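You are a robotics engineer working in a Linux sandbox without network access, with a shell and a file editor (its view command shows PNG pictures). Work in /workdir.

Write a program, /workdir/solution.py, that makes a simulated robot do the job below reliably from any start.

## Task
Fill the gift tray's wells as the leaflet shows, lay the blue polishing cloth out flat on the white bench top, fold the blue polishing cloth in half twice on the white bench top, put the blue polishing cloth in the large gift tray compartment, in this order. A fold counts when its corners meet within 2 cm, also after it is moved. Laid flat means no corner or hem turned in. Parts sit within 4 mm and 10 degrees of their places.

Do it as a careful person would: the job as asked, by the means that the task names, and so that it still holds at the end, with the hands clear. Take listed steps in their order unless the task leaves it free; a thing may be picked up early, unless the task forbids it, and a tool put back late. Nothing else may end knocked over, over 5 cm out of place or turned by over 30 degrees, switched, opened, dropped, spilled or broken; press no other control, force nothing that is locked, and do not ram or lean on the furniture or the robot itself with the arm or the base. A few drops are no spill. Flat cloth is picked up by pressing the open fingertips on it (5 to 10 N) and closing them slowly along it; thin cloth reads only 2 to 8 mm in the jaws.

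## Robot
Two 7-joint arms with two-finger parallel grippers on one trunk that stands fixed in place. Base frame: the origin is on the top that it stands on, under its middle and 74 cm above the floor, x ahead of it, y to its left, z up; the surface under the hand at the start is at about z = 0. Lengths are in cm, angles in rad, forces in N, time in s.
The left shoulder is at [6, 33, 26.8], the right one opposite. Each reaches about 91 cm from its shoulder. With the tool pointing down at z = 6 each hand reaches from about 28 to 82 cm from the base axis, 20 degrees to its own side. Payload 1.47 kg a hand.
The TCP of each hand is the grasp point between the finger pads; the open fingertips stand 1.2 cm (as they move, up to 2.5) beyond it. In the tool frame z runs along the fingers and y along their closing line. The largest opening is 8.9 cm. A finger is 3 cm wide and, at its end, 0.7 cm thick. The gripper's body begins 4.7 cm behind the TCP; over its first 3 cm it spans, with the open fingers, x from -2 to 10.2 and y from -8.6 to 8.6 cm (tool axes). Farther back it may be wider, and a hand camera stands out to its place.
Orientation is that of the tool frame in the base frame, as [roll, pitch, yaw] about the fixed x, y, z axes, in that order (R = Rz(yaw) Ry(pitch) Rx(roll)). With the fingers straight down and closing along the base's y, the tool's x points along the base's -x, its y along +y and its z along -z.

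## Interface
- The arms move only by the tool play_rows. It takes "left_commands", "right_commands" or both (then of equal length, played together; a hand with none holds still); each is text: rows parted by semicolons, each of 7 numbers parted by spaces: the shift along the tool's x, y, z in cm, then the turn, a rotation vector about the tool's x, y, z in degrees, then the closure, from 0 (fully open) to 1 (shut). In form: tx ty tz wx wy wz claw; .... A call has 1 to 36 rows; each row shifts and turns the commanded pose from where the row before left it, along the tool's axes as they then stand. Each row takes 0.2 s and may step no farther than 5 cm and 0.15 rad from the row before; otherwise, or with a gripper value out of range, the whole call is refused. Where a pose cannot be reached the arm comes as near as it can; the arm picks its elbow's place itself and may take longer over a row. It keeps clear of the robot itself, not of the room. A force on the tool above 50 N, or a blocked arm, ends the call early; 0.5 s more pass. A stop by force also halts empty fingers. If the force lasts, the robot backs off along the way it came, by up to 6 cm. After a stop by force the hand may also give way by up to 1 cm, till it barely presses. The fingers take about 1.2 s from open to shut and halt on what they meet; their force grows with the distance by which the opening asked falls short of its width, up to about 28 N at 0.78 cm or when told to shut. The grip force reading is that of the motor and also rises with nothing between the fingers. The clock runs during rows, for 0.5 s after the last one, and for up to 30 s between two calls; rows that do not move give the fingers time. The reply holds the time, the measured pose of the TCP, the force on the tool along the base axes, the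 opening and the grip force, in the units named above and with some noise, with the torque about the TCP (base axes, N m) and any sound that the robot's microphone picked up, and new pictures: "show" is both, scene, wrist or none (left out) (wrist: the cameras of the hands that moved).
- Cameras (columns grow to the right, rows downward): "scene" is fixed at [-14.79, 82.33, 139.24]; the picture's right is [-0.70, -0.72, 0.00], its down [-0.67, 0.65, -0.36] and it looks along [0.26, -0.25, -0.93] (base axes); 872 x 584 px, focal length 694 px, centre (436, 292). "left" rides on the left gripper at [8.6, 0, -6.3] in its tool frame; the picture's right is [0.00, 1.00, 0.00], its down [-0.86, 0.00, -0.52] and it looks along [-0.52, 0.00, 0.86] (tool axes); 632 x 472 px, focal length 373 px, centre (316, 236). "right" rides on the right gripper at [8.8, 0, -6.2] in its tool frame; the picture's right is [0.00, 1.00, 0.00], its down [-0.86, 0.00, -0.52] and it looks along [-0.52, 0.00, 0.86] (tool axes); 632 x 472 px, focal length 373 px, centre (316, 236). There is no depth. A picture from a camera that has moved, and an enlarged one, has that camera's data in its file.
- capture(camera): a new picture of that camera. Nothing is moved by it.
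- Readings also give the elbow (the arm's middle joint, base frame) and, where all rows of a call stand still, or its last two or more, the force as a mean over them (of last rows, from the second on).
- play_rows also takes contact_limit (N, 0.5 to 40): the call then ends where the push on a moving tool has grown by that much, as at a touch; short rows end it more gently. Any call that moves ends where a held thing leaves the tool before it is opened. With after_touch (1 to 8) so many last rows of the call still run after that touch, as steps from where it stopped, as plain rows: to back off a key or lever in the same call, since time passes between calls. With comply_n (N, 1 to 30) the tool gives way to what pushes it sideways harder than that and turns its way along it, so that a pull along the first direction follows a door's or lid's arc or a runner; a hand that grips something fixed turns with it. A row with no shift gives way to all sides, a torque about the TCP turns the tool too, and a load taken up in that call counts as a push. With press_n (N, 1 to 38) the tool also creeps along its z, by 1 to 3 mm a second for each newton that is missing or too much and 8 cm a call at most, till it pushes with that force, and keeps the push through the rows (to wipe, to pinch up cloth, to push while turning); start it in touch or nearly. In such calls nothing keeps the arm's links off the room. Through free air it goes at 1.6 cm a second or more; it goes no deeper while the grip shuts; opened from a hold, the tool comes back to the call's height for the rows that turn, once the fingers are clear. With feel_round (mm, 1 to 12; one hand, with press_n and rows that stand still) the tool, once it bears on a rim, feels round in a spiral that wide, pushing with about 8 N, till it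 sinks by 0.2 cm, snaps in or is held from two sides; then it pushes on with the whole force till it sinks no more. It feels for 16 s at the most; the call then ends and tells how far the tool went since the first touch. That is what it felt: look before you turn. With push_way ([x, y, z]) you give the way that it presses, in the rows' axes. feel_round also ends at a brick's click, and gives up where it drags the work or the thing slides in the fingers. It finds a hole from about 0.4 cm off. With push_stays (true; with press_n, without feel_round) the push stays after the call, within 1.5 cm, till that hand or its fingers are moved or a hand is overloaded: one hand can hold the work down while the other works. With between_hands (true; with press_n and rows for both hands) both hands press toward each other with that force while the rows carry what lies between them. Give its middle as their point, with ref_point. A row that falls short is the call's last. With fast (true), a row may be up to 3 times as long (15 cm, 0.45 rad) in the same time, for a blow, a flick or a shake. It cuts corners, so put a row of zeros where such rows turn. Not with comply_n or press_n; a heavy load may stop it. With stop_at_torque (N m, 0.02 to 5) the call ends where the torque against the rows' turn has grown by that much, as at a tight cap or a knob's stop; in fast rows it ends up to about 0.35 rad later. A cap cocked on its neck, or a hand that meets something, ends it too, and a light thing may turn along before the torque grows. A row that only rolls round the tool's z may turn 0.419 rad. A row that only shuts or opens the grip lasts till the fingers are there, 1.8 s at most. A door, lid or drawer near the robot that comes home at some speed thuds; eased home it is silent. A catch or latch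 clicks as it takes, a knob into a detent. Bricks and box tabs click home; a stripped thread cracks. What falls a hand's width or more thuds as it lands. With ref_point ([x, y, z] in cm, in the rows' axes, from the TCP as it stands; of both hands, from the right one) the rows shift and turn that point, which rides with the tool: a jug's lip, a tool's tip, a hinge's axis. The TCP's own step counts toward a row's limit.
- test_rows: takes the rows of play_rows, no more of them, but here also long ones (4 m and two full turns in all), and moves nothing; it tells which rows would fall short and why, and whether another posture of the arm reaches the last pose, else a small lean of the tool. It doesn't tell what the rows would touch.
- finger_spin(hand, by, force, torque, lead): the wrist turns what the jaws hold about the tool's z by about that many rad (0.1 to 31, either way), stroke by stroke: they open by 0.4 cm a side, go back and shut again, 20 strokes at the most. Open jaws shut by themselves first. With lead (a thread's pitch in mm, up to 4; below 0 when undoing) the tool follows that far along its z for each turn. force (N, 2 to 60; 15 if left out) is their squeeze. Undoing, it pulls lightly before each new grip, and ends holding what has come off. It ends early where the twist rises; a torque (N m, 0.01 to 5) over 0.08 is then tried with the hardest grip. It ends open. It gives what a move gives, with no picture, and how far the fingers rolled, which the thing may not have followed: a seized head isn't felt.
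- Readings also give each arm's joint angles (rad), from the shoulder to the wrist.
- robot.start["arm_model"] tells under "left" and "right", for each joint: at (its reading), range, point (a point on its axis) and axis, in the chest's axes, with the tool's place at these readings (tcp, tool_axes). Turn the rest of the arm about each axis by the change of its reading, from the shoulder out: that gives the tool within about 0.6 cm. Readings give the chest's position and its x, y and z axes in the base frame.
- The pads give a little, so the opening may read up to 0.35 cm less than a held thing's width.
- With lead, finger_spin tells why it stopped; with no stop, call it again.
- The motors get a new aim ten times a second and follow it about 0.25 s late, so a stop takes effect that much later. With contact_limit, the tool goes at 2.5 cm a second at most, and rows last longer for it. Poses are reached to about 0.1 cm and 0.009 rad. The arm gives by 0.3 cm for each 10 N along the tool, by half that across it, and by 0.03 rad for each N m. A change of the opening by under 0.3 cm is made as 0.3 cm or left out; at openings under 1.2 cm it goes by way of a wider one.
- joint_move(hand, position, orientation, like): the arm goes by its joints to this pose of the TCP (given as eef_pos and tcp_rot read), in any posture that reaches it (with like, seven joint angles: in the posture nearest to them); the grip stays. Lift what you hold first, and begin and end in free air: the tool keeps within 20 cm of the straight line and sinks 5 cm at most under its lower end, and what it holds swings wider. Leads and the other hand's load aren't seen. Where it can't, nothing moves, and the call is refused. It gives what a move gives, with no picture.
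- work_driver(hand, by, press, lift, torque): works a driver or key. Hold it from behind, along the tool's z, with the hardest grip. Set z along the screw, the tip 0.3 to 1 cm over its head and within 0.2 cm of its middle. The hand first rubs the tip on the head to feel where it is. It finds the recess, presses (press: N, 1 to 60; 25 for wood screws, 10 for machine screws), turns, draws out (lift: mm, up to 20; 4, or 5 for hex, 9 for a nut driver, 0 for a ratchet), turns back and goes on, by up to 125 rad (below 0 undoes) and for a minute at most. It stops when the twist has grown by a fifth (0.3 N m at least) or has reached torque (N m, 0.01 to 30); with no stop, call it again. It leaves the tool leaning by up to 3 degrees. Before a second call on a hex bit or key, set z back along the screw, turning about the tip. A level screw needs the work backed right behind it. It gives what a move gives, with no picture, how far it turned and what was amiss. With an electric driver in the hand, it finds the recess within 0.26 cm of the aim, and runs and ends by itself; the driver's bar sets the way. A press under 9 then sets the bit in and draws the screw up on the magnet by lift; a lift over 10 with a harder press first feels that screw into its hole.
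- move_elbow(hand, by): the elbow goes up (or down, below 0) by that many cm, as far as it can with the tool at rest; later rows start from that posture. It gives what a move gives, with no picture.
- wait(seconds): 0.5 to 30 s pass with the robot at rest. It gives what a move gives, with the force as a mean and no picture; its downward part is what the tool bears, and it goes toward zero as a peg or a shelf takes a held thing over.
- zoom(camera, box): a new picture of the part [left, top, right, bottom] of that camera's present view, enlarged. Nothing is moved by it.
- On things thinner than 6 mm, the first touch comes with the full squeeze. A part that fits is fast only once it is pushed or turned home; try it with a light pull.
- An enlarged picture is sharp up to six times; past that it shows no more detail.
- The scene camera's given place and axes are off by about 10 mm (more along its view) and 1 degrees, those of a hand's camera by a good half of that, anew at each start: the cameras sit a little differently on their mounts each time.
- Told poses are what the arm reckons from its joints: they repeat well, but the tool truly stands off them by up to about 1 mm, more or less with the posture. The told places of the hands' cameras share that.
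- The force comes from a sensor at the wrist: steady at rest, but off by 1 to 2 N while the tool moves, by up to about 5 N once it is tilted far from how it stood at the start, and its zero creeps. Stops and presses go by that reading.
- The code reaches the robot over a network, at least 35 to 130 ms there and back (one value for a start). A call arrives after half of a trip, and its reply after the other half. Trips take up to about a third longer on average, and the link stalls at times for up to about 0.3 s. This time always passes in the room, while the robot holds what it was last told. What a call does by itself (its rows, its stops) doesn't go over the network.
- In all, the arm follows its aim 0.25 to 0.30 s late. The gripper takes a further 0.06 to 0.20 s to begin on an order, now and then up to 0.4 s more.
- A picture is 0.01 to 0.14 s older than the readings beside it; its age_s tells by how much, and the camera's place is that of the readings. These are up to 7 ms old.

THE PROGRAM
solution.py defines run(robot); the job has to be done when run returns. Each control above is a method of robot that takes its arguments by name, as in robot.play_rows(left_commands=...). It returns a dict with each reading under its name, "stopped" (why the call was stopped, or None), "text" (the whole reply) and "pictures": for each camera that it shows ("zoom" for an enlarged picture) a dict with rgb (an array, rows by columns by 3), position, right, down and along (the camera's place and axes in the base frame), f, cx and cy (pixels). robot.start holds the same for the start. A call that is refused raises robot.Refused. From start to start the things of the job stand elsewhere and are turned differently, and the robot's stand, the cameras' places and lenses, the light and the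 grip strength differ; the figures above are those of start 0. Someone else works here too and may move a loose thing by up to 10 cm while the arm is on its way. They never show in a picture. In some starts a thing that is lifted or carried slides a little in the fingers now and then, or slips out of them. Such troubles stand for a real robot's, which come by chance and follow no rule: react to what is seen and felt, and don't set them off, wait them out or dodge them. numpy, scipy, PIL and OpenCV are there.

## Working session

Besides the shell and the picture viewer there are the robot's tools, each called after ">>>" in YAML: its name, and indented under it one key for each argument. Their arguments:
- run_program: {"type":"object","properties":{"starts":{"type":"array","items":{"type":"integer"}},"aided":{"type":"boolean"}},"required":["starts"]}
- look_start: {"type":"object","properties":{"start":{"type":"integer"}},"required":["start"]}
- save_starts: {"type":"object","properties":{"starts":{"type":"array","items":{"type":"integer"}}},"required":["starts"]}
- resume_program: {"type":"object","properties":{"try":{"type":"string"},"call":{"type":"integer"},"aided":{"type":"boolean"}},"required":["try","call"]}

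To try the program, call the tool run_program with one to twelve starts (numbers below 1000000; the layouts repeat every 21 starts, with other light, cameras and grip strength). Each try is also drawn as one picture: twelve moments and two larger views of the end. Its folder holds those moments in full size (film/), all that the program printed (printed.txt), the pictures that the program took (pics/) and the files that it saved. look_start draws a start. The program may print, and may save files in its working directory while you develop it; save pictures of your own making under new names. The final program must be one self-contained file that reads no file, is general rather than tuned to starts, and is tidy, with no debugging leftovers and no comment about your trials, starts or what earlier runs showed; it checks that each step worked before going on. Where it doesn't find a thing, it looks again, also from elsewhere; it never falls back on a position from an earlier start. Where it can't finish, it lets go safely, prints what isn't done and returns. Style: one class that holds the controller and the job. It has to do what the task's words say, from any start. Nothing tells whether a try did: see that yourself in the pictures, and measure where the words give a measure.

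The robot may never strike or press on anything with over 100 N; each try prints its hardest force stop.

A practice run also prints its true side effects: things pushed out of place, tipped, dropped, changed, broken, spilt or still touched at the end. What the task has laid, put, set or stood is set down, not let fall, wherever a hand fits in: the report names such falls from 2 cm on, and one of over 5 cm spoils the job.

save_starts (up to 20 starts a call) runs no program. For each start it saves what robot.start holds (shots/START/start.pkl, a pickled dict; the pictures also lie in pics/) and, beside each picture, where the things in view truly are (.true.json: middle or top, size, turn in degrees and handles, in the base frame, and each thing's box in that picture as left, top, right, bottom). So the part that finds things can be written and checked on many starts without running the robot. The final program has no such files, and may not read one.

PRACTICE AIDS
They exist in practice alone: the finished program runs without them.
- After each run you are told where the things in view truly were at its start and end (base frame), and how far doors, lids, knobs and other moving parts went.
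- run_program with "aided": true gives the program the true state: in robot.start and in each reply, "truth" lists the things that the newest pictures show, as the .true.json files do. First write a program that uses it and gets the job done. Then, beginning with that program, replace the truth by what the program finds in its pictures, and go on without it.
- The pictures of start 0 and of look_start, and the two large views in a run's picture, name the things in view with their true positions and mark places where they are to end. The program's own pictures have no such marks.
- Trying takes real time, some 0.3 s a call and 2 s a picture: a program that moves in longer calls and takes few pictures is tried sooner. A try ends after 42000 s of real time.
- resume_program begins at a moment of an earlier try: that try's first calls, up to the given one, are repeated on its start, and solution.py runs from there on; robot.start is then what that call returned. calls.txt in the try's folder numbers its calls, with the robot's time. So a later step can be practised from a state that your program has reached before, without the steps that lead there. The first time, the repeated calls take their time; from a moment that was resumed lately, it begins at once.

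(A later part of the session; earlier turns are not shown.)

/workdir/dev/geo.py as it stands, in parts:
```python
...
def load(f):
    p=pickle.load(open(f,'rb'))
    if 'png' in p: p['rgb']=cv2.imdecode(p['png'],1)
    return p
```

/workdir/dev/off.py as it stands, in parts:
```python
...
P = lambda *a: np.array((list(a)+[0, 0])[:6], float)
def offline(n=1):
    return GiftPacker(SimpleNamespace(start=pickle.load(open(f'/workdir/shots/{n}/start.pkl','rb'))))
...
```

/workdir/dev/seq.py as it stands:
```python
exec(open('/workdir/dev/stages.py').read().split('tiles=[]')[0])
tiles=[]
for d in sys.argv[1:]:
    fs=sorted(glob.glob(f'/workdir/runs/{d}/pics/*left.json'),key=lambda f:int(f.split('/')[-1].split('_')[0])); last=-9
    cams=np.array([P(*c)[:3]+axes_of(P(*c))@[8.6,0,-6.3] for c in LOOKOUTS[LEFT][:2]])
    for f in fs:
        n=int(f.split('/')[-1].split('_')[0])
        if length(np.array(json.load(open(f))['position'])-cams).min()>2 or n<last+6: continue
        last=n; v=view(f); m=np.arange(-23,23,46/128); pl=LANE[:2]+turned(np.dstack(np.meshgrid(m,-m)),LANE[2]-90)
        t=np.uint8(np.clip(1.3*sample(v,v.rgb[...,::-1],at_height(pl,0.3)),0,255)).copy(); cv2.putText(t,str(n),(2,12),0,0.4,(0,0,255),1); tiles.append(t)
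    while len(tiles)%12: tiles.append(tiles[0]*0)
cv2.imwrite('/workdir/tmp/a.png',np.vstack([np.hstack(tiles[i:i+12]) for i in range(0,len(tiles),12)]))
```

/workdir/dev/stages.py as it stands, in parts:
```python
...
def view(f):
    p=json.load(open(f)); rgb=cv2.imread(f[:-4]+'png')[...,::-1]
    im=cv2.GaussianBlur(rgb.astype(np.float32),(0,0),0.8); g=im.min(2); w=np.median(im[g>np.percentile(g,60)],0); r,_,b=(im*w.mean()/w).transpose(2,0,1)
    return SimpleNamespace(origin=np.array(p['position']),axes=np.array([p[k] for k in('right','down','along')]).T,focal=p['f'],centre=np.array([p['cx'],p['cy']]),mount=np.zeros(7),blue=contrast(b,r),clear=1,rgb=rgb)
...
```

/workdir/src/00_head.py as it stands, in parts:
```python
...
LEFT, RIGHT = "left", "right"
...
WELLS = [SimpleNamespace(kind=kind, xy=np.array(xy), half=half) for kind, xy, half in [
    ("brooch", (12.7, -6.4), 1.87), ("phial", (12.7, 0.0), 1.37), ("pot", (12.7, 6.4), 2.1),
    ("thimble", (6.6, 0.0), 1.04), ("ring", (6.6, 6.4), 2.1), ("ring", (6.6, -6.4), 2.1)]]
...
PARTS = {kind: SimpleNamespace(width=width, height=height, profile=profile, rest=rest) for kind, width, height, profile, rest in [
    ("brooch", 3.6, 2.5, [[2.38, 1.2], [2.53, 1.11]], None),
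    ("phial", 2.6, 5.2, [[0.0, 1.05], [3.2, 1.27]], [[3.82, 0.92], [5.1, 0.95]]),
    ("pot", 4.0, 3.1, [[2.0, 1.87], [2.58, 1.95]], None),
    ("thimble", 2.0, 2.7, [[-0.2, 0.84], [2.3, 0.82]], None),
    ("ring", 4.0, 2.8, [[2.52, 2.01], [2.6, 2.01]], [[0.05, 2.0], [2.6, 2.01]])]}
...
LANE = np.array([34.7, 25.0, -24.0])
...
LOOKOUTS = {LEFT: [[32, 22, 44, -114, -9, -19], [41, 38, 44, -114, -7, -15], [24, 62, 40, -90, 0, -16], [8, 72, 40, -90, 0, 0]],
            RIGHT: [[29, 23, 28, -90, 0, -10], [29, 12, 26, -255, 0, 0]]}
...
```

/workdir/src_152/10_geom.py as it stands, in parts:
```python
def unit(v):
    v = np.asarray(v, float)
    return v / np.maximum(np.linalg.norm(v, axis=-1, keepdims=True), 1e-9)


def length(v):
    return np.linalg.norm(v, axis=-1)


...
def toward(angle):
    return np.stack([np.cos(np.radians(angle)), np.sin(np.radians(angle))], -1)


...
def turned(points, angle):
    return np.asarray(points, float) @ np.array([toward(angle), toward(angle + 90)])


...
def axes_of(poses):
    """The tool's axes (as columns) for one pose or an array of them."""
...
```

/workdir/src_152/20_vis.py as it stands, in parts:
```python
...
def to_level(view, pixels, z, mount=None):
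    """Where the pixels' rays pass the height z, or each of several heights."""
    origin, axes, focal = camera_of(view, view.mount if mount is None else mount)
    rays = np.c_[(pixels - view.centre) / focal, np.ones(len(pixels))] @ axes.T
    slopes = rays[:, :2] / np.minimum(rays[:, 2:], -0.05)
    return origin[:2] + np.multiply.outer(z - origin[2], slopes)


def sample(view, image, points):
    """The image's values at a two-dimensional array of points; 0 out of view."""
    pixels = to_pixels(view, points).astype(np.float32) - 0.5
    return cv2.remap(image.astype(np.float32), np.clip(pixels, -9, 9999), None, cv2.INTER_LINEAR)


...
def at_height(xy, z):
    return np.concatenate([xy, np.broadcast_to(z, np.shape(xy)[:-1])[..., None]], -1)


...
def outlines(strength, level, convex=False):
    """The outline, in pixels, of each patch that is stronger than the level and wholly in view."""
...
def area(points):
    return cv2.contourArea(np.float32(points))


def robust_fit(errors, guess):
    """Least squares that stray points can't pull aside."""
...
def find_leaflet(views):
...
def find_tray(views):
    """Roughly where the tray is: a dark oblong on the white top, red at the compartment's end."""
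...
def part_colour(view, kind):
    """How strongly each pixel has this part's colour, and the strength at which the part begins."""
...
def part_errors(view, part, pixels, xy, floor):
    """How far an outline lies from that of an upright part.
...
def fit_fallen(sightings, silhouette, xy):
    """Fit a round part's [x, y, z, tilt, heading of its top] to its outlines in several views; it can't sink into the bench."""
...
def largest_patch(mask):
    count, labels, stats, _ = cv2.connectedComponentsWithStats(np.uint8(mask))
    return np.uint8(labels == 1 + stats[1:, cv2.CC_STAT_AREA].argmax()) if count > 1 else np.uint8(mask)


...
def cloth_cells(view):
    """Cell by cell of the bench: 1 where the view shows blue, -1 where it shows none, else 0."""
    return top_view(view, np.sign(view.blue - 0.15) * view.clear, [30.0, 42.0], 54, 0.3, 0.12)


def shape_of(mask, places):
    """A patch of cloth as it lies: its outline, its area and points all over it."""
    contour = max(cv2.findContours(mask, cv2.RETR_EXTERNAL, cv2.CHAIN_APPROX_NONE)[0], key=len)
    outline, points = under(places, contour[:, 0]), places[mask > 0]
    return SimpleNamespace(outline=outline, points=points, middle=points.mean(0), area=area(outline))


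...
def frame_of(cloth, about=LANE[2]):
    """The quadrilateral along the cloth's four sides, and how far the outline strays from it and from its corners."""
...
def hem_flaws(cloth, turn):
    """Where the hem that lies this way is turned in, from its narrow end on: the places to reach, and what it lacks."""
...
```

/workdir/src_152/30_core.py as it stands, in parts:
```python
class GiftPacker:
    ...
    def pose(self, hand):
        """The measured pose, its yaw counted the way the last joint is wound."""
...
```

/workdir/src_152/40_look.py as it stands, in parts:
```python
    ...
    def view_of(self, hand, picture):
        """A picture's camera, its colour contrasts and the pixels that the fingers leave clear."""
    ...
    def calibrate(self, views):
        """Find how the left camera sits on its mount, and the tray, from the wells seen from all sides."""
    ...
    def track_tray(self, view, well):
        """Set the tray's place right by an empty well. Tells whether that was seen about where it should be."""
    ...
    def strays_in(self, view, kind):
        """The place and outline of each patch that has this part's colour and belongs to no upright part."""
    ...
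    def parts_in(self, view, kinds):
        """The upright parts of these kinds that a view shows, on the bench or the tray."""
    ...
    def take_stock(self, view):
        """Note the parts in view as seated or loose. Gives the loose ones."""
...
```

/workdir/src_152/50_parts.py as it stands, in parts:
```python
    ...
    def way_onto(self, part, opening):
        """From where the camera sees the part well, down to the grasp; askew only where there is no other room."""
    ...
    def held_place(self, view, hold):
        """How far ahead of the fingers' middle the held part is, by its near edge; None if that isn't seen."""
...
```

View /workdir/tmp/a.png

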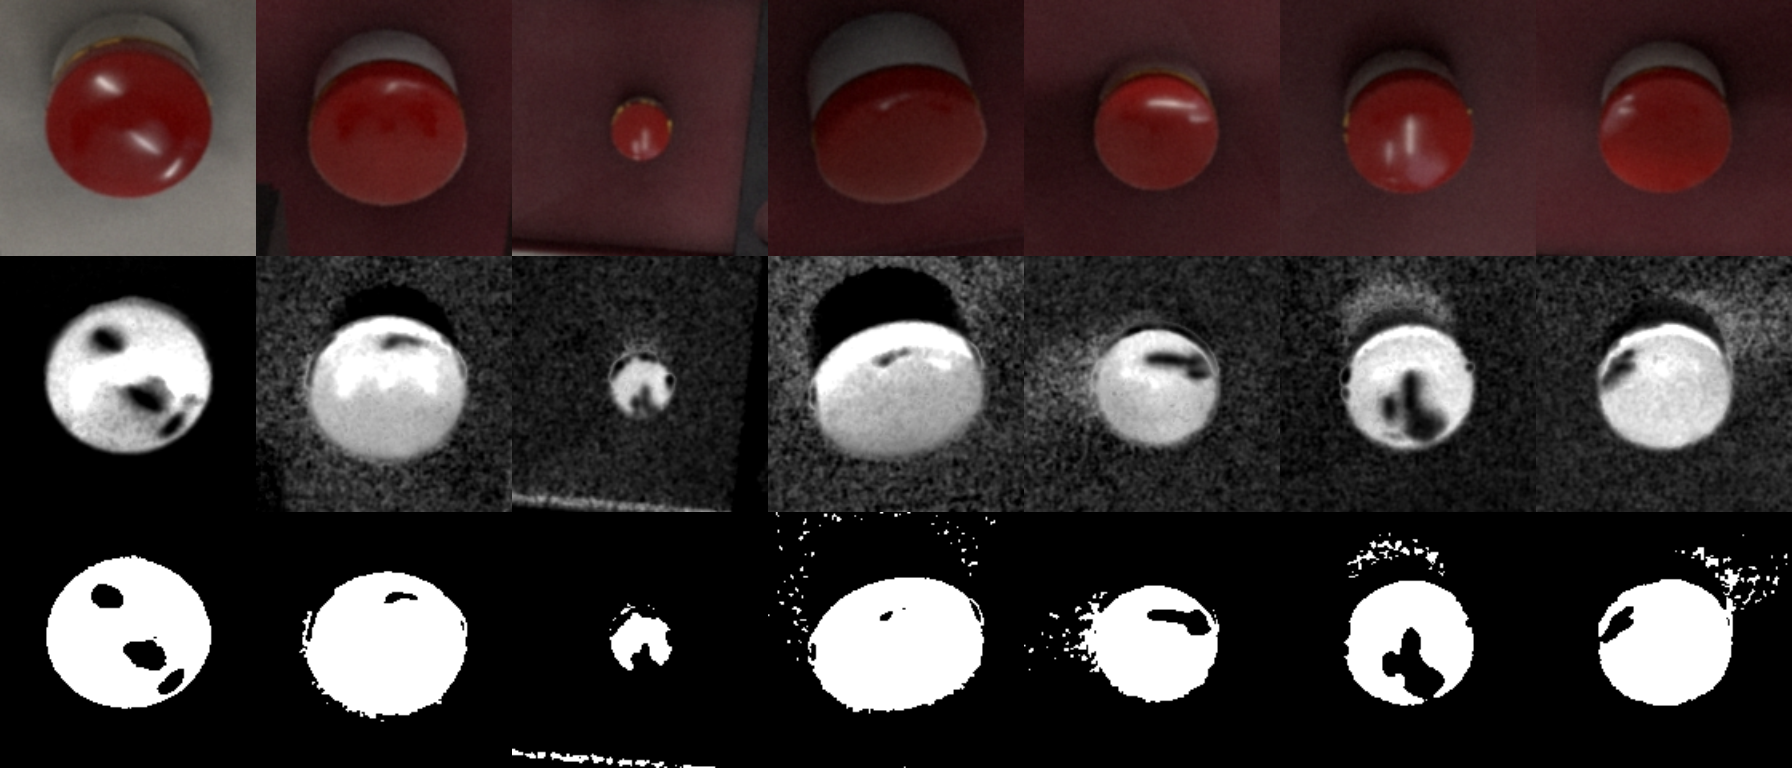

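```bash
cd /workdir; sed -n 1,75p src/30_core.py; cat > dev/rp.py <<'E'
exec(open('/workdir/dev/off.py').read())
import json
def setpose(j,p,w,off):
    r,dn,al=(np.array(p[k]) for k in('right','down','along'))
    x=unit(-0.857*dn-0.515*al); z=unit(-0.515*dn+0.857*al); R=np.c_[x,np.cross(z,x),z]
    j.now['left_eef_pos']=list(np.array(p['position'])-R@off); j.now['left_tcp_rot']=list(Rotation.from_matrix(R).as_euler('xyz')); j.now['left_width']=w
def rv(j,d,k,w=8.9):
    f=f'/workdir/runs/{d}/pics/{k}_left.json'; p=json.load(open(f)); p['rgb']=cv2.imread(f[:-4]+'png')[...,::-1]
    setpose(j,p,w,np.array([8.6,0,-6.3])); v=j.view_of(LEFT,p); v.rgb=p['rgb']; return v
def begin(d):
    j=offline(); ks=sorted(int(f.split('/')[-1].split('_')[0]) for f in glob.glob(f'/workdir/runs/{d}/pics/*left.json'))[1:]
    views=[rv(j,d,'%03d'%k) for k in ks[:7]]
    j.leaflet,j.tray=find_leaflet(views[:3]),find_tray(views[:3]); print(j.calibrate(views),j.tray,j.mount[LEFT],j.leaflet)
    for v in views: j.take_stock(v)
    return j,ks
if __name__=='__main__':
    d='152_start244'; j,ks=begin(d); j.filled={0,1}; j.loose=[p for p in j.loose if p.kind in('ring','thimble')]
    hold=SimpleNamespace(kind='pot')
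    v=rv(j,d,'099',3.9); hold.drop=j.pose(LEFT)[2]; print(j.pose(LEFT),j.held_place(v,hold))
    v=rv(j,d,'104',3.9); print(j.pose(LEFT),j.held_place(v,hold),j.track_tray(v,WELLS[2]))
    for k in '111 123 127 130 134 137'.split():
        v=rv(j,d,k,4.5 if k=='111' else 8.9); r=j.parts_in(v,['pot']); print(k,r)
        for px in outlines(*part_colour(v,'pot'),True):
            flat=to_level(v,px,2.2); xy=flat.mean(0)
            if not 0.5<area(flat)/16<2: continue
            fit=robust_fit(lambda p:part_errors(v,PARTS['pot'],px,p,0.45),xy); print('   ',fit.x,np.percentile(abs(fit.fun),75),np.median(fit.fun))
        if r and k=='111': print(j.way_onto(r[0],5.5))
E
python3 dev/rp.py
```

```text
class GiftPacker:
    """The two-arm controller and the job. A step that can't go on raises RuntimeError."""

    def __init__(self, robot):
        self.robot = robot
        self.now = dict(robot.start)
        self.opening = {hand: self.now[hand + "_width"] for hand in SHOULDER}
        self.mount = {hand: np.zeros(7) for hand in SHOULDER}
        self.load = {hand: [] for hand in SHOULDER}
        self.white = {}
        self.tray = None
        self.leaflet = None
        self.clutter = {"cloth": [], "laundry": []}
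        self.loose = []
        self.filled = set()
        self.done = 0
        self.flat_limits = iter(FLAT_LIMITS)
        self.fold_grips = list(FOLD_GRIPS)
        self.random = np.random.default_rng(0)

    # ------------------------------------------------------------------ motion

    def pose(self, hand):
        """The measured pose, its yaw counted the way the last joint is wound."""
        axes = Rotation.from_euler("xyz", self.now[hand + "_tcp_rot"]).as_matrix()
        pose = pose_of(self.now[hand + "_eef_pos"], axes)
        spin = np.degrees(self.now[hand + "_joint angles"][6]) * (1 if hand == LEFT else -1)
        near = heading(pose[:2] - SHOULDER[hand][:2]) - 180 + spin
        pose[3] = near + wrap(pose[3] - near)
        return pose

    def width(self, hand):
        return self.now[hand + "_width"]

    def twist(self, hand):
        """How far the upper arm is twisted, in rad."""
        return abs(self.now[hand + "_joint angles"][2])

    @staticmethod
    def unwound(hand, pose):
        """The same pose with the yaw that lies within the last joint's range."""
        middle = heading(pose[:2] - SHOULDER[hand][:2]) - 180
        return pose_at(pose, pose[2], middle + wrap(pose[3] - middle), pose[4:])

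    @staticmethod
    def steps(waypoints, step=4.0, turn=7.5):
        """Poses along straight legs, the first left out. A waypoint may hold a pose per hand."""
        poses = []
        for a, b in zip(waypoints, waypoints[1:]):
            change = np.asarray(b) - a
            count = max(1, np.ceil(length(change[..., :3]).max() / step), np.ceil(length(change[..., 3:]).max() / turn))
            poses.extend(np.linspace(a, b, int(count) + 1)[1:])
        return np.array(poses)

    def room_distance(self, points):
        """Distance from points to the furniture, the robot's columns and the things on the bench."""
        flat = points[..., :2]
        gaps = [BACK_WALL_X - points[..., 0], SIDE_WALL_Y - points[..., 1], box_distance(points, *SILL) - 0.5,
                length(flat) - 4.5]
        girth = np.interp(points[..., 2], [2, 4, 7, 15], [6.8, 5.8, 5.8, 7.3])
        gaps += [np.maximum(length(flat - shoulder[:2]) - girth, points[..., 2] - 30) for shoulder in SHOULDER.values()]
        if self.leaflet is not None:
            local = turned(flat - self.leaflet[:2], -self.leaflet[2])
            face = 0.454 * points[..., 2] - 0.891 * local[..., 0]
            beyond = np.stack([face, abs(local[..., 1]) - 21.0, points[..., 2] - 26.5], -1)
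            gaps.append(box_distance(beyond, -1e3, 0) - 0.3)
        return np.min(gaps, 0)

    def clutter_distance(self, points, in_tray):
        """Distance from points to the tray and to the loose things, each a set of upright cylinders."""
        gaps = [np.full(points.shape[:-1], 99.0)]
        if self.tray is not None and not in_tray:
            local = np.dstack([turned(points[..., :2] - self.tray[:2], -self.tray[2]), points[..., 2]])
True [22.87 80.36 -4.64] [-0.47 -0.04 -0.47  0.08 -0.58  0.39 -0.39] [43.16 73.75  1.25]
[  42.89   38.62    3.67 -134.98   -0.27    0.13] -0.16999999999999926
[ 34.51  87.96   8.17 120.48  -0.25  -0.13] -0.5899999999999996 True
111 []
    [18.65 80.7 ] 0.16143746511172097 0.09318611760785034
123 []
    [18.57 80.83] 0.1757954507045582 -0.049894093787481
127 []
    [18.54 80.61] 0.14840308339340724 0.05763740956838381
130 []
    [18.56 80.79] 0.19966686787406218 0.017901967852186784
134 [namespace(kind='pot', xy=array([18.58, 80.84]), floor=0.45, turn=None)]
    [18.58 80.84] 0.061474637479413285 0.04085277584125557
137 [namespace(kind='pot', xy=array([18.52, 80.78]), floor=0.45, turn=None)]
    [18.52 80.78] 0.09896435579150453 0.07788029772930116
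```

```bash
cd /workdir; cat > dev/rp2.py <<'E'
exec(open('/workdir/dev/rp.py').read().split("if __name__")[0])
d='152_start244'; j,ks=begin(d); j.filled={0,1}; j.loose=[p for p in j.loose if p.kind in('ring','thimble')]
vs={k:rv(j,d,k,4.5 if k=='111' else 8.9) for k in '111 123 127 130 134 137'.split()}
for lv in (0.26,0.30,0.33,0.36,0.4):
    for k,v in vs.items():
        for px in outlines(part_colour(v,'pot')[0],lv,True):
            flat=to_level(v,px,2.2); xy=flat.mean(0)
            if not 0.5<area(flat)/16<2: continue
            fit=robust_fit(lambda p:part_errors(v,PARTS['pot'],px,p,0.45),xy); print(lv,k,fit.x,'%.2f %.2f'%(np.percentile(abs(fit.fun),75),np.median(fit.fun)))
for grp in ('127 130 134 137','163 166 169 173'):
  s=[(v,px) for v in (rv(j,d,k) for k in grp.split()) for pl,px in j.strays_in(v,'pot') if length(pl-[18,80.7])<3.5]
  print([(v.origin,round(area(px))) for v,px in s])
  f=fit_fallen(s[-4:],PARTS['pot'].profile,np.array([18.5,80.7])); print(f.x,np.median(abs(f.fun)))
E
python3 dev/rp2.py; python3 dev/seq.py 152_start235 152_start245
```

```text
True [22.87 80.36 -4.64] [-0.47 -0.04 -0.47  0.08 -0.58  0.39 -0.39] [43.16 73.75  1.25]
0.26 111 [18.65 80.7 ] 0.16 0.09
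0.26 123 [18.57 80.83] 0.18 -0.05
0.26 127 [18.54 80.61] 0.15 0.06
0.26 130 [18.56 80.79] 0.20 0.02
0.26 134 [18.58 80.84] 0.06 0.04
0.26 137 [18.52 80.78] 0.10 0.08
0.3 111 [18.63 80.69] 0.08 0.04
0.3 123 [18.56 80.76] 0.22 -0.12
0.3 127 [18.54 80.62] 0.06 0.02
0.3 130 [18.59 80.81] 0.09 -0.01
0.3 134 [18.59 80.85] 0.05 0.02
0.3 137 [18.52 80.78] 0.07 0.05
0.33 111 [18.62 80.67] 0.05 0.01
0.33 123 [18.67 80.61] 0.28 -0.14
0.33 127 [18.54 80.59] 0.04 -0.01
0.33 130 [18.58 80.83] 0.09 -0.04
0.33 134 [18.59 80.85] 0.04 0.01
0.33 137 [18.52 80.78] 0.05 0.04
0.36 111 [18.6  80.65] 0.04 -0.02
0.36 123 [18.7  80.56] 0.36 -0.13
0.36 127 [18.55 80.57] 0.10 -0.05
0.36 130 [18.57 80.86] 0.11 -0.04
0.36 134 [18.6  80.86] 0.04 -0.00
0.36 137 [18.51 80.77] 0.05 0.02
0.4 111 [18.6  80.63] 0.11 -0.06
0.4 123 [18.74 80.48] 0.46 -0.14
0.4 127 [18.54 80.6 ] 0.28 -0.08
0.4 130 [18.55 80.87] 0.12 -0.07
0.4 134 [18.6  80.87] 0.06 -0.02
0.4 137 [18.51 80.77] 0.05 -0.00
[(array([19.52, 70.28, 11.58]), 7340), (array([26.16, 80.66, 20.41]), 5053), (array([17.59, 89.21, 19.17]), 4948), (array([ 9.22, 80.65, 18.05]), 5423)]
[ 18.58  80.58   3.72 175.72 117.81] 0.08053424468993997
[(array([17.91, 70.63, 11.65]), 2975), (array([24.47, 80.88, 20.41]), 1919), (array([16.02, 89.48, 19.21]), 3010), (array([ 7.53, 80.95, 18.01]), 4159)]
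[15.93 80.58  2.46 98.22  5.71] 0.09050293160999782
```

View /workdir/tmp/a.png

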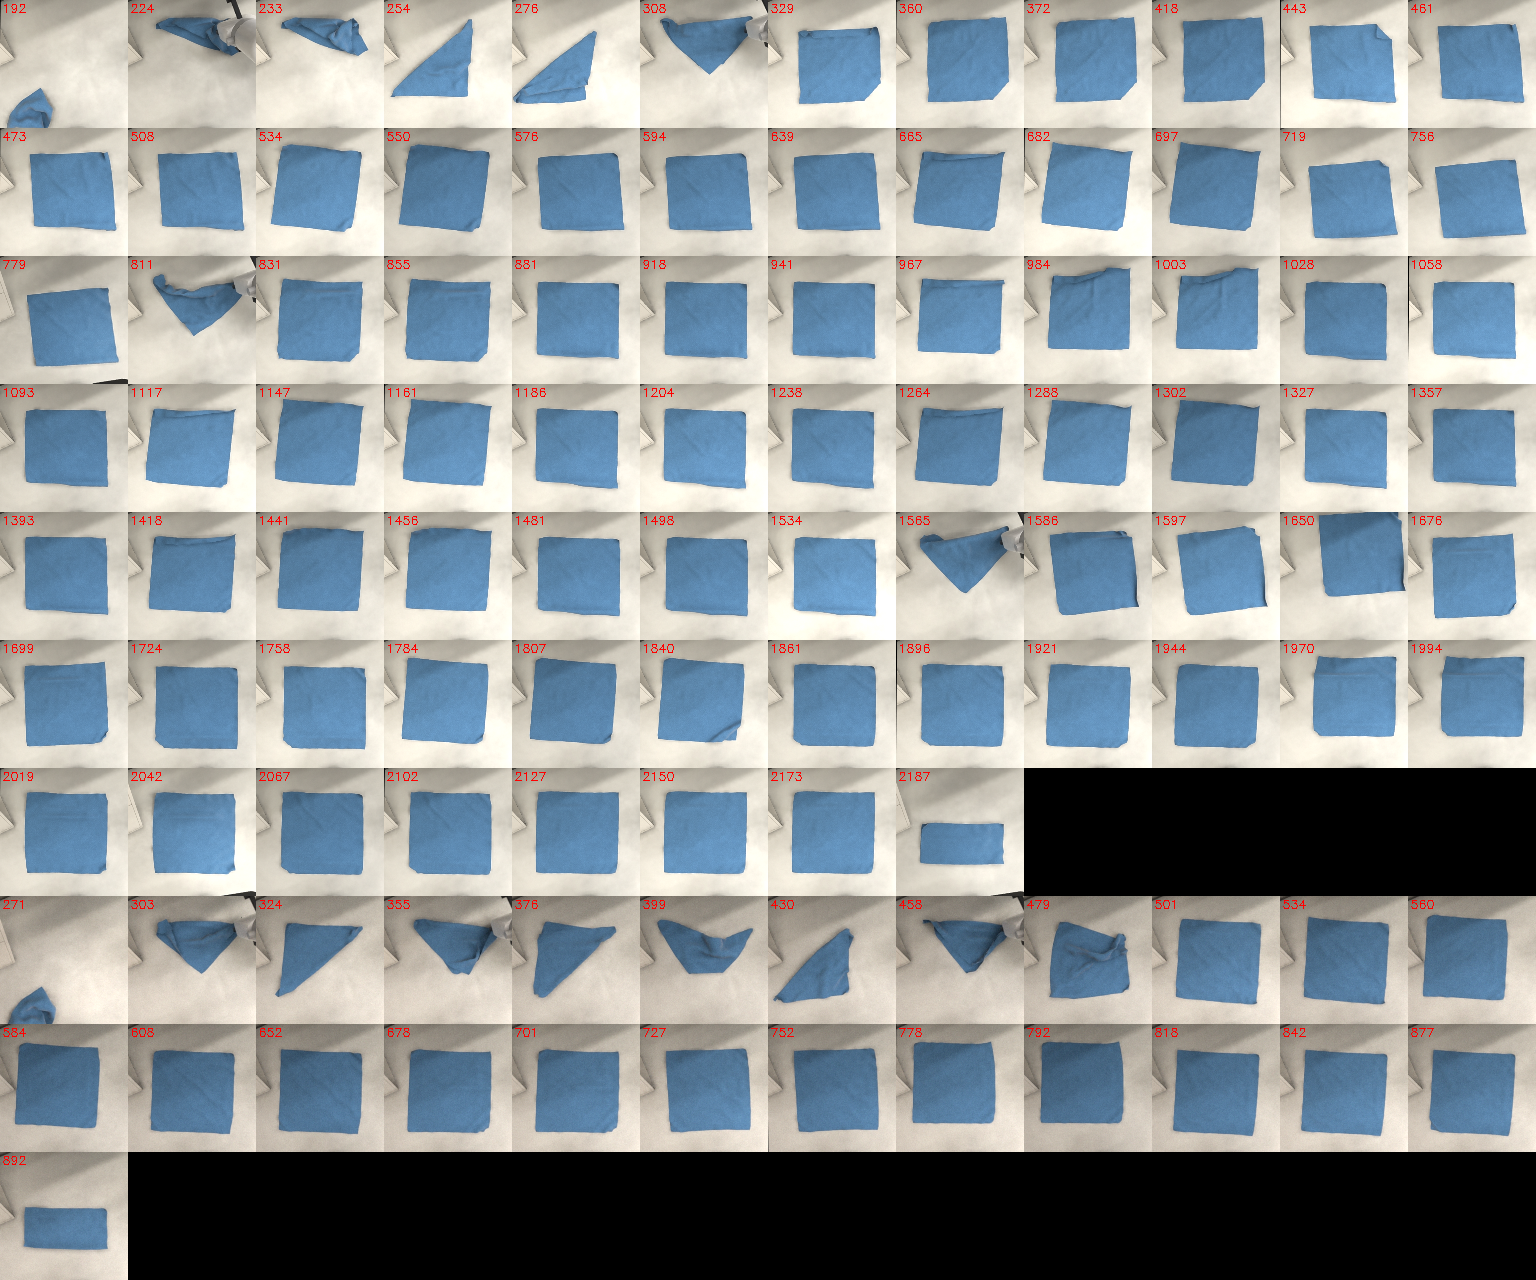

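```bash
cd /workdir; sed -n 216,306p src/20_vis.py; cat > dev/bl.py <<'E'
exec(open('/workdir/dev/stages.py').read().split('tiles=[]')[0])
for d in sys.argv[1:]:
    fs=sorted(glob.glob(f'/workdir/runs/{d}/pics/*left.json'),key=lambda f:int(f.split('/')[-1].split('_')[0])); last=-9
    cams=np.array([P(*c)[:3]+axes_of(P(*c))@[8.6,0,-6.3] for c in LOOKOUTS[LEFT][:2]]); print(d)
    for f in fs:
        n=int(f.split('/')[-1].split('_')[0])
        if length(np.array(json.load(open(f))['position'])-cams).min()>2 or n<last+6 or n>1150: continue
        last=n; v=view(f); cells,places=cloth_cells(v)
        try: c=shape_of(largest_patch(cv2.morphologyEx(np.uint8(cells>0),cv2.MORPH_OPEN,np.ones((3,3)))),places); fr=frame_of(c)
        except Exception: continue
        if c.area>740 and fr.skew>0.1: print('  ',n,'skew %.1f'%fr.skew,length(c.outline-fr.corners[:,None]).min(1).round(1),'ptp %.1f'%np.ptp(fr.sides),'hem %.1f'%max([fr.stray-1,*(q.lack for t in(0,90,180,270) for q in hem_flaws(c,t))]))
E
(python3 dev/bl.py 152_start235 152_start237 152_start238 > tmp/b1.txt & python3 dev/bl.py 152_start239 152_start245 152_start246 152_start243 > tmp/b2.txt; wait); cat tmp/b1.txt tmp/b2.txt
```

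```text
    marks = np.arange(-half, half, cell)
    places = middle + np.dstack(np.meshgrid(marks, marks))
    return sample(view, image, at_height(places, z)), places


def largest_patch(mask):
    count, labels, stats, _ = cv2.connectedComponentsWithStats(np.uint8(mask))
    return np.uint8(labels == 1 + stats[1:, cv2.CC_STAT_AREA].argmax()) if count > 1 else np.uint8(mask)


def heap_cylinders(view, mask, height):
    """Upright cylinders that cover a heap of cloth, which rises from its edges."""
    above, places = top_view(view, mask, view.origin[:2], 45, 1.0, 0.5)
    heap = largest_patch(cv2.morphologyEx(np.uint8(above > 0.5), cv2.MORPH_OPEN, np.ones((3, 3))))
    depth = 0.5 * cv2.distanceTransform(heap, cv2.DIST_L2, 3)[::4, ::4]
    if (depth > 0).sum() < 12:
        return []
    return [[*xy, 1.2, height * min(1.0, 0.1 + inward / 5)] for xy, inward in zip(places[::4, ::4][depth > 0], depth[depth > 0])]


def cloth_cells(view):
    """Cell by cell of the bench: 1 where the view shows blue, -1 where it shows none, else 0."""
    return top_view(view, np.sign(view.blue - 0.15) * view.clear, [30.0, 42.0], 54, 0.3, 0.12)


def shape_of(mask, places):
    """A patch of cloth as it lies: its outline, its area and points all over it."""
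    contour = max(cv2.findContours(mask, cv2.RETR_EXTERNAL, cv2.CHAIN_APPROX_NONE)[0], key=len)
    outline, points = under(places, contour[:, 0]), places[mask > 0]
    return SimpleNamespace(outline=outline, points=points, middle=points.mean(0), area=area(outline))


def tip_of(cloth, reach):
    """The outline's point of greatest reach, and the heading from there into the cloth."""
    xy = cloth.outline[reach.argmax()]
    return SimpleNamespace(xy=xy, inward=heading(cloth.points[length(cloth.points - xy) < 5.0].mean(0) - xy))


def corners_of(cloth, about=LANE[2]):
    """The cloth's four outermost tips: far left, far right, near right, near left."""
    turn = about + wrap(cv2.minAreaRect(np.float32(cloth.outline))[2] - about, 90)
    return [tip_of(cloth, cloth.outline @ toward(turn + angle)) for angle in (45, -45, -135, 135)]


def frame_of(cloth, about=LANE[2]):
    """The quadrilateral along the cloth's four sides, and how far the outline strays from it and from its corners."""
    tips, lines = np.array([tip.xy for tip in corners_of(cloth, about)]), []
    for a, b in zip(tips, np.roll(tips, -1, 0)):
        side = cloth.outline[length(cloth.outline - np.linspace(a, b, 25)[3:-3, None]).argmin(1)]
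        dx, dy, x, y = cv2.fitLine(np.float32(side), cv2.DIST_L1, 0, 0.01, 0.01).ravel()
        lines.append([dy, -dx, dx * y - dy * x])
    meetings = np.cross(lines, np.roll(lines, 1, 0))
    corners = meetings[:, :2] / (meetings[:, 2:] + 1e-9)
    gaps = length(cloth.outline - np.vstack([corners, resampled(corners, 200)])[:, None])
    return SimpleNamespace(corners=corners, tips=tips, middle=corners.mean(0), sides=length(corners - np.roll(corners, -1, 0)),
                           heading=heading([1, 1, -1, -1] @ corners), skew=np.diff(length(corners[:2] - corners[2:]))[0],
                           stray=max(gaps.min(0).max(), gaps.min(1).max()), blunt=gaps[:4].min(1).max())


def hem_flaws(cloth, turn):
    """Where the hem that lies this way is turned in, from its narrow end on: the places to reach, and what it lacks."""
    frame = frame_of(cloth)
    way = frame.heading + turn
    along, across = turned(cloth.outline, -way).T
    _, low, high, _ = np.sort(frame.corners @ toward(way + 90))
    stations = np.linspace(low + 2.2, high - 2.2, 5)
    ends = along[np.argsort(abs(across - stations[:, None]))[:, :16]]
    lacks, edges = CLOTH_SIDE - np.ptp(ends, axis=1), turned(np.c_[ends.max(1), stations], way)
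    lacks *= lacks.min() + ends.max() - ends.max(1) > lacks / 2
    flaws = [SimpleNamespace(xy=edge + lack * toward(way), inward=way + 180, lack=lack) for lack, edge in zip(lacks, edges) if lack > 1.0]
    return flaws[::1 if lacks[0] < lacks[-1] else -1]


def corner_flaw(cloth, way, most=np.inf):
    """The place that the corner pointing this way should reach, and what it lacks: the blunter it is, the wider its end."""
    along, across = turned(cloth.points, -way).T
    end = along > along.max() - 2.0
    lack = min(end.mean() * cloth.area / 4 - 1, most)
    return SimpleNamespace(xy=turned([along.max() + lack, across[end].mean()], way), inward=way + 180, lack=lack)


def stacked_tips(view, xy):
    """The stacked corners here that point to the far left: the top one, which shadows outline, and those that peep out."""
    cells, places = top_view(view, np.dstack([view.blue * view.clear, np.log(view.light + 0.05)]), xy - 1.8, 4.5, 0.1, 0.05)
    slope_y, slope_x = np.gradient(cv2.GaussianBlur(cells[..., 1], (0, 0), 1.0))
    even = np.minimum(cv2.blur(slope_x, (1, 9)), cv2.blur(slope_y, (9, 1))) > -0.021
    stack = largest_patch(cells[..., 0] > 0.15)
    top = cv2.dilate(largest_patch(cv2.erode(stack & even, np.ones((21, 21)))), np.ones((25, 25)))
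    if not top.any():
        raise RuntimeError("the cloth's corners weren't where they had been seen")
    return np.array([max(places[mask > 0], key=toward(way).dot) for mask, way in [(top, 45), (stack, 15), (stack, 45), (stack, 75)]])
152_start235
   360 skew 1.4 [0.9 0.4 4.2 0.3] ptp 1.0 hem 3.2
   372 skew 1.4 [1.1 0.4 4.  0.2] ptp 0.5 hem 3.0
   418 skew 1.5 [0.  0.5 4.  0.3] ptp 0.6 hem 3.1
   534 skew 0.7 [1.3 0.5 1.8 0. ] ptp 0.5 hem 0.8
   550 skew 0.3 [1.4 0.4 1.9 0.1] ptp 0.5 hem 0.9
   665 skew 2.5 [0.2 0.1 1.6 0.6] ptp 4.3 hem 2.6
   682 skew 0.5 [0.4 0.2 1.6 0.7] ptp 1.0 hem 0.6
   697 skew 0.5 [0.4 0.3 1.7 0.7] ptp 1.0 hem 0.7
   831 skew 0.2 [0.7 0.1 2.3 0.7] ptp 0.9 hem 1.3
   855 skew 0.3 [0.7 0.2 2.4 0.7] ptp 0.9 hem 1.4
   967 skew 0.8 [0.4 0.3 1.4 0.4] ptp 3.9 hem 2.9
   984 skew 4.5 [0.2 0.9 0.5 0.6] ptp 5.2 hem 2.6
   1003 skew 4.3 [0.2 0.9 0.6 0.6] ptp 5.3 hem 2.6
   1117 skew 2.7 [0.3 0.  1.4 0.8] ptp 3.8 hem 2.5
   1147 skew 1.1 [0.4 0.3 0.5 0.9] ptp 0.4 hem -0.1
152_start237
   326 skew 1.8 [0.3 0.5 0.3 2. ] ptp 4.5 hem 2.3
   351 skew 1.8 [0.5 0.4 0.2 2. ] ptp 4.5 hem 2.2
   378 skew 0.2 [0.2 0.2 0.9 1.1] ptp 0.9 hem 0.1
   403 skew 0.2 [0.5 0.2 0.7 1.1] ptp 0.5 hem 0.1
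   430 skew 1.3 [0.6 0.6 0.2 1.1] ptp 4.0 hem 2.1
   456 skew 1.2 [0.6 0.7 0.4 1.1] ptp 3.9 hem 2.2
   483 skew 0.6 [0.4 1.1 1.2 0.8] ptp 0.8 hem 0.2
   508 skew 0.8 [0.4 1.1 1.2 0.9] ptp 0.8 hem 0.2
   550 skew 0.5 [0.4 1.1 1.2 0.7] ptp 0.7 hem 0.2
   572 skew 1.7 [0.6 0.4 0.4 1.2] ptp 2.4 hem 0.2
   598 skew 1.6 [0.7 0.5 0.5 1.1] ptp 2.1 hem 0.1
   624 skew 0.4 [0.4 0.4 1.2 0.6] ptp 0.6 hem 0.2
   649 skew 0.4 [0.5 0.3 1.3 0.6] ptp 0.6 hem 0.3
   682 skew 0.3 [0.4 0.4 1.3 0.6] ptp 0.6 hem 0.3
   704 skew 1.7 [1.2 0.6 0.3 1. ] ptp 1.7 hem 0.2
   738 skew 1.3 [0.9 0.4 0.5 0.8] ptp 1.3 hem -0.1
   816 skew 1.8 [1.  0.8 1.  0.9] ptp 2.7 hem 1.5
   835 skew 0.8 [1.2 0.5 0.9 0.9] ptp 1.4 hem 0.2
   869 skew 0.7 [1.  0.4 1.  0.6] ptp 1.0 hem 0.0
   903 skew 0.6 [0.9 0.3 0.8 0.7] ptp 1.1 hem -0.1
152_start238
   399 skew 1.5 [0.3 0.5 0.  0.3] ptp 2.9 hem 1.4
   423 skew 1.5 [0.3 0.6 0.  0.2] ptp 2.8 hem 1.4
   448 skew 1.6 [0.3 0.6 0.1 0.2] ptp 3.0 hem 1.4
   475 skew 1.3 [0.2 1.8 0.6 0.4] ptp 2.6 hem 0.8
   547 skew 0.8 [0.5 0.8 0.1 0.3] ptp 2.1 hem -0.2
   578 skew 0.8 [0.5 0.8 0.1 0.3] ptp 2.4 hem -0.2
   603 skew 0.9 [0.7 0.8 0.  0.3] ptp 2.2 hem -0.2
   629 skew 1.4 [0.5 0.1 0.8 0.5] ptp 5.4 hem 3.4
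   720 skew 0.8 [0.5 0.5 0.3 0.2] ptp 2.2 hem -0.5
   750 skew 0.9 [0.5 0.4 0.2 0.3] ptp 2.3 hem -0.5
   776 skew 0.9 [0.5 0.5 0.2 0.1] ptp 2.3 hem -0.5
   863 skew 1.0 [0.5 0.8 0.2 0.1] ptp 2.1 hem -0.2
   887 skew 1.2 [0.1 0.7 0.1 0.3] ptp 2.4 hem -0.3
   912 skew 1.3 [0.1 0.8 0.1 0.2] ptp 2.4 hem -0.2
152_start239
   409 skew 1.0 [0.8 0.6 0.2 0.2] ptp 3.4 hem 3.1
   446 skew 1.6 [0.3 0.7 0.1 0.4] ptp 3.5 hem 3.0
   470 skew 1.8 [0.4 0.7 0.1 0.5] ptp 3.5 hem 3.0
   583 skew 2.2 [0.8 0.6 0.2 1. ] ptp 3.4 hem 2.8
   620 skew 2.2 [0.4 0.7 0.3 0.8] ptp 3.7 hem 2.8
   646 skew 2.1 [0.4 0.7 0.4 0.7] ptp 3.5 hem 2.9
   763 skew 2.2 [0.4 0.7 0.5 0.7] ptp 3.8 hem 2.9
   776 skew 2.3 [0.2 0.6 0.4 0.5] ptp 3.4 hem 2.9
   801 skew 2.3 [0.2 0.6 0.4 0.5] ptp 3.4 hem 2.9
152_start245
   818 skew 0.4 [0.  0.5 0.5 0.4] ptp 0.6 hem -0.5
   842 skew 0.4 [0.  0.5 0.5 0.4] ptp 0.6 hem -0.4
   877 skew 0.3 [0.  0.5 0.7 1. ] ptp 0.6 hem -0.0
152_start246
   465 skew 1.1 [0.4 0.5 0.5 0.7] ptp 0.5 hem -0.3
   490 skew 1.1 [0.4 0.4 0.5 0.7] ptp 0.5 hem -0.3
   514 skew 1.0 [0.4 0.3 0.4 0.6] ptp 0.5 hem -0.4
152_start243
   302 skew 0.7 [0.6 0.4 0.3 0.6] ptp 0.9 hem -0.3
   338 skew 0.5 [0.6 0.3 0.2 0.6] ptp 1.0 hem -0.3
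   362 skew 0.3 [0.6 0.3 0.3 0.5] ptp 0.8 hem -0.3
```

```bash
cd /workdir; cat > dev/en.py <<'E'
exec(open('/workdir/dev/stages.py').read().split('tiles=[]')[0])
rows=[]
for d in sys.argv[1:]:
    fs=sorted(glob.glob(f'/workdir/runs/{d}/pics/*left.json'),key=lambda f:int(f.split('/')[-1].split('_')[0]))
    zs=[json.load(open(f))['position'] for f in fs]
    k=max(i for i,p in enumerate(zs) if 15<p[2]<22 and p[0]<35 and 45<p[1]<75)
    cams=np.array([P(*c)[:3]+axes_of(P(*c))@[8.6,0,-6.3] for c in LOOKOUTS[LEFT][:2]])
    lk=[i for i in range(k) if length(np.array(zs[i])-cams).min()<2]
    row=[]
    for i,half in [(lk[-2],17),(lk[-1],17),(k-1,17),(k,5),(k+1,10),(len(fs)-1,10)]:
        v=view(fs[i]); cells,places=cloth_cells(v); c=shape_of(largest_patch(cv2.morphologyEx(np.uint8(cells>0),cv2.MORPH_OPEN,np.ones((3,3)))),places)
        mid=c.middle if half>5 else max(c.outline,key=toward(45).dot)-2
        m=np.arange(-half,half,2*half/300)[:300]; pl=mid+turned(np.dstack(np.meshgrid(m,-m)),LANE[2]-90 if i in lk else -90)
        t=np.uint8(np.clip(1.5*sample(v,v.rgb[...,::-1],at_height(pl,0.3)),0,255)).copy(); cv2.putText(t,d[-3:]+' '+fs[i].split('/')[-1][:4],(2,12),0,0.4,(0,0,255),1); row.append(t)
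    rows.append(np.hstack(row))
cv2.imwrite('/workdir/tmp/a.png',np.vstack(rows))
E
python3 dev/en.py 152_start235 152_start237 152_start239 152_start245 152_start246 152_start243; ls runs/152_start246/film; tail -5 runs/152_start246/printed.txt
```

```text
00_0s.png
01_37s.png
02_90s.png
03_132s.png
04_187s.png
05_260s.png
06_415s.png
07_582s.png
08_717s.png
09_843s.png
10_1046s.png
11_1219s.png
```

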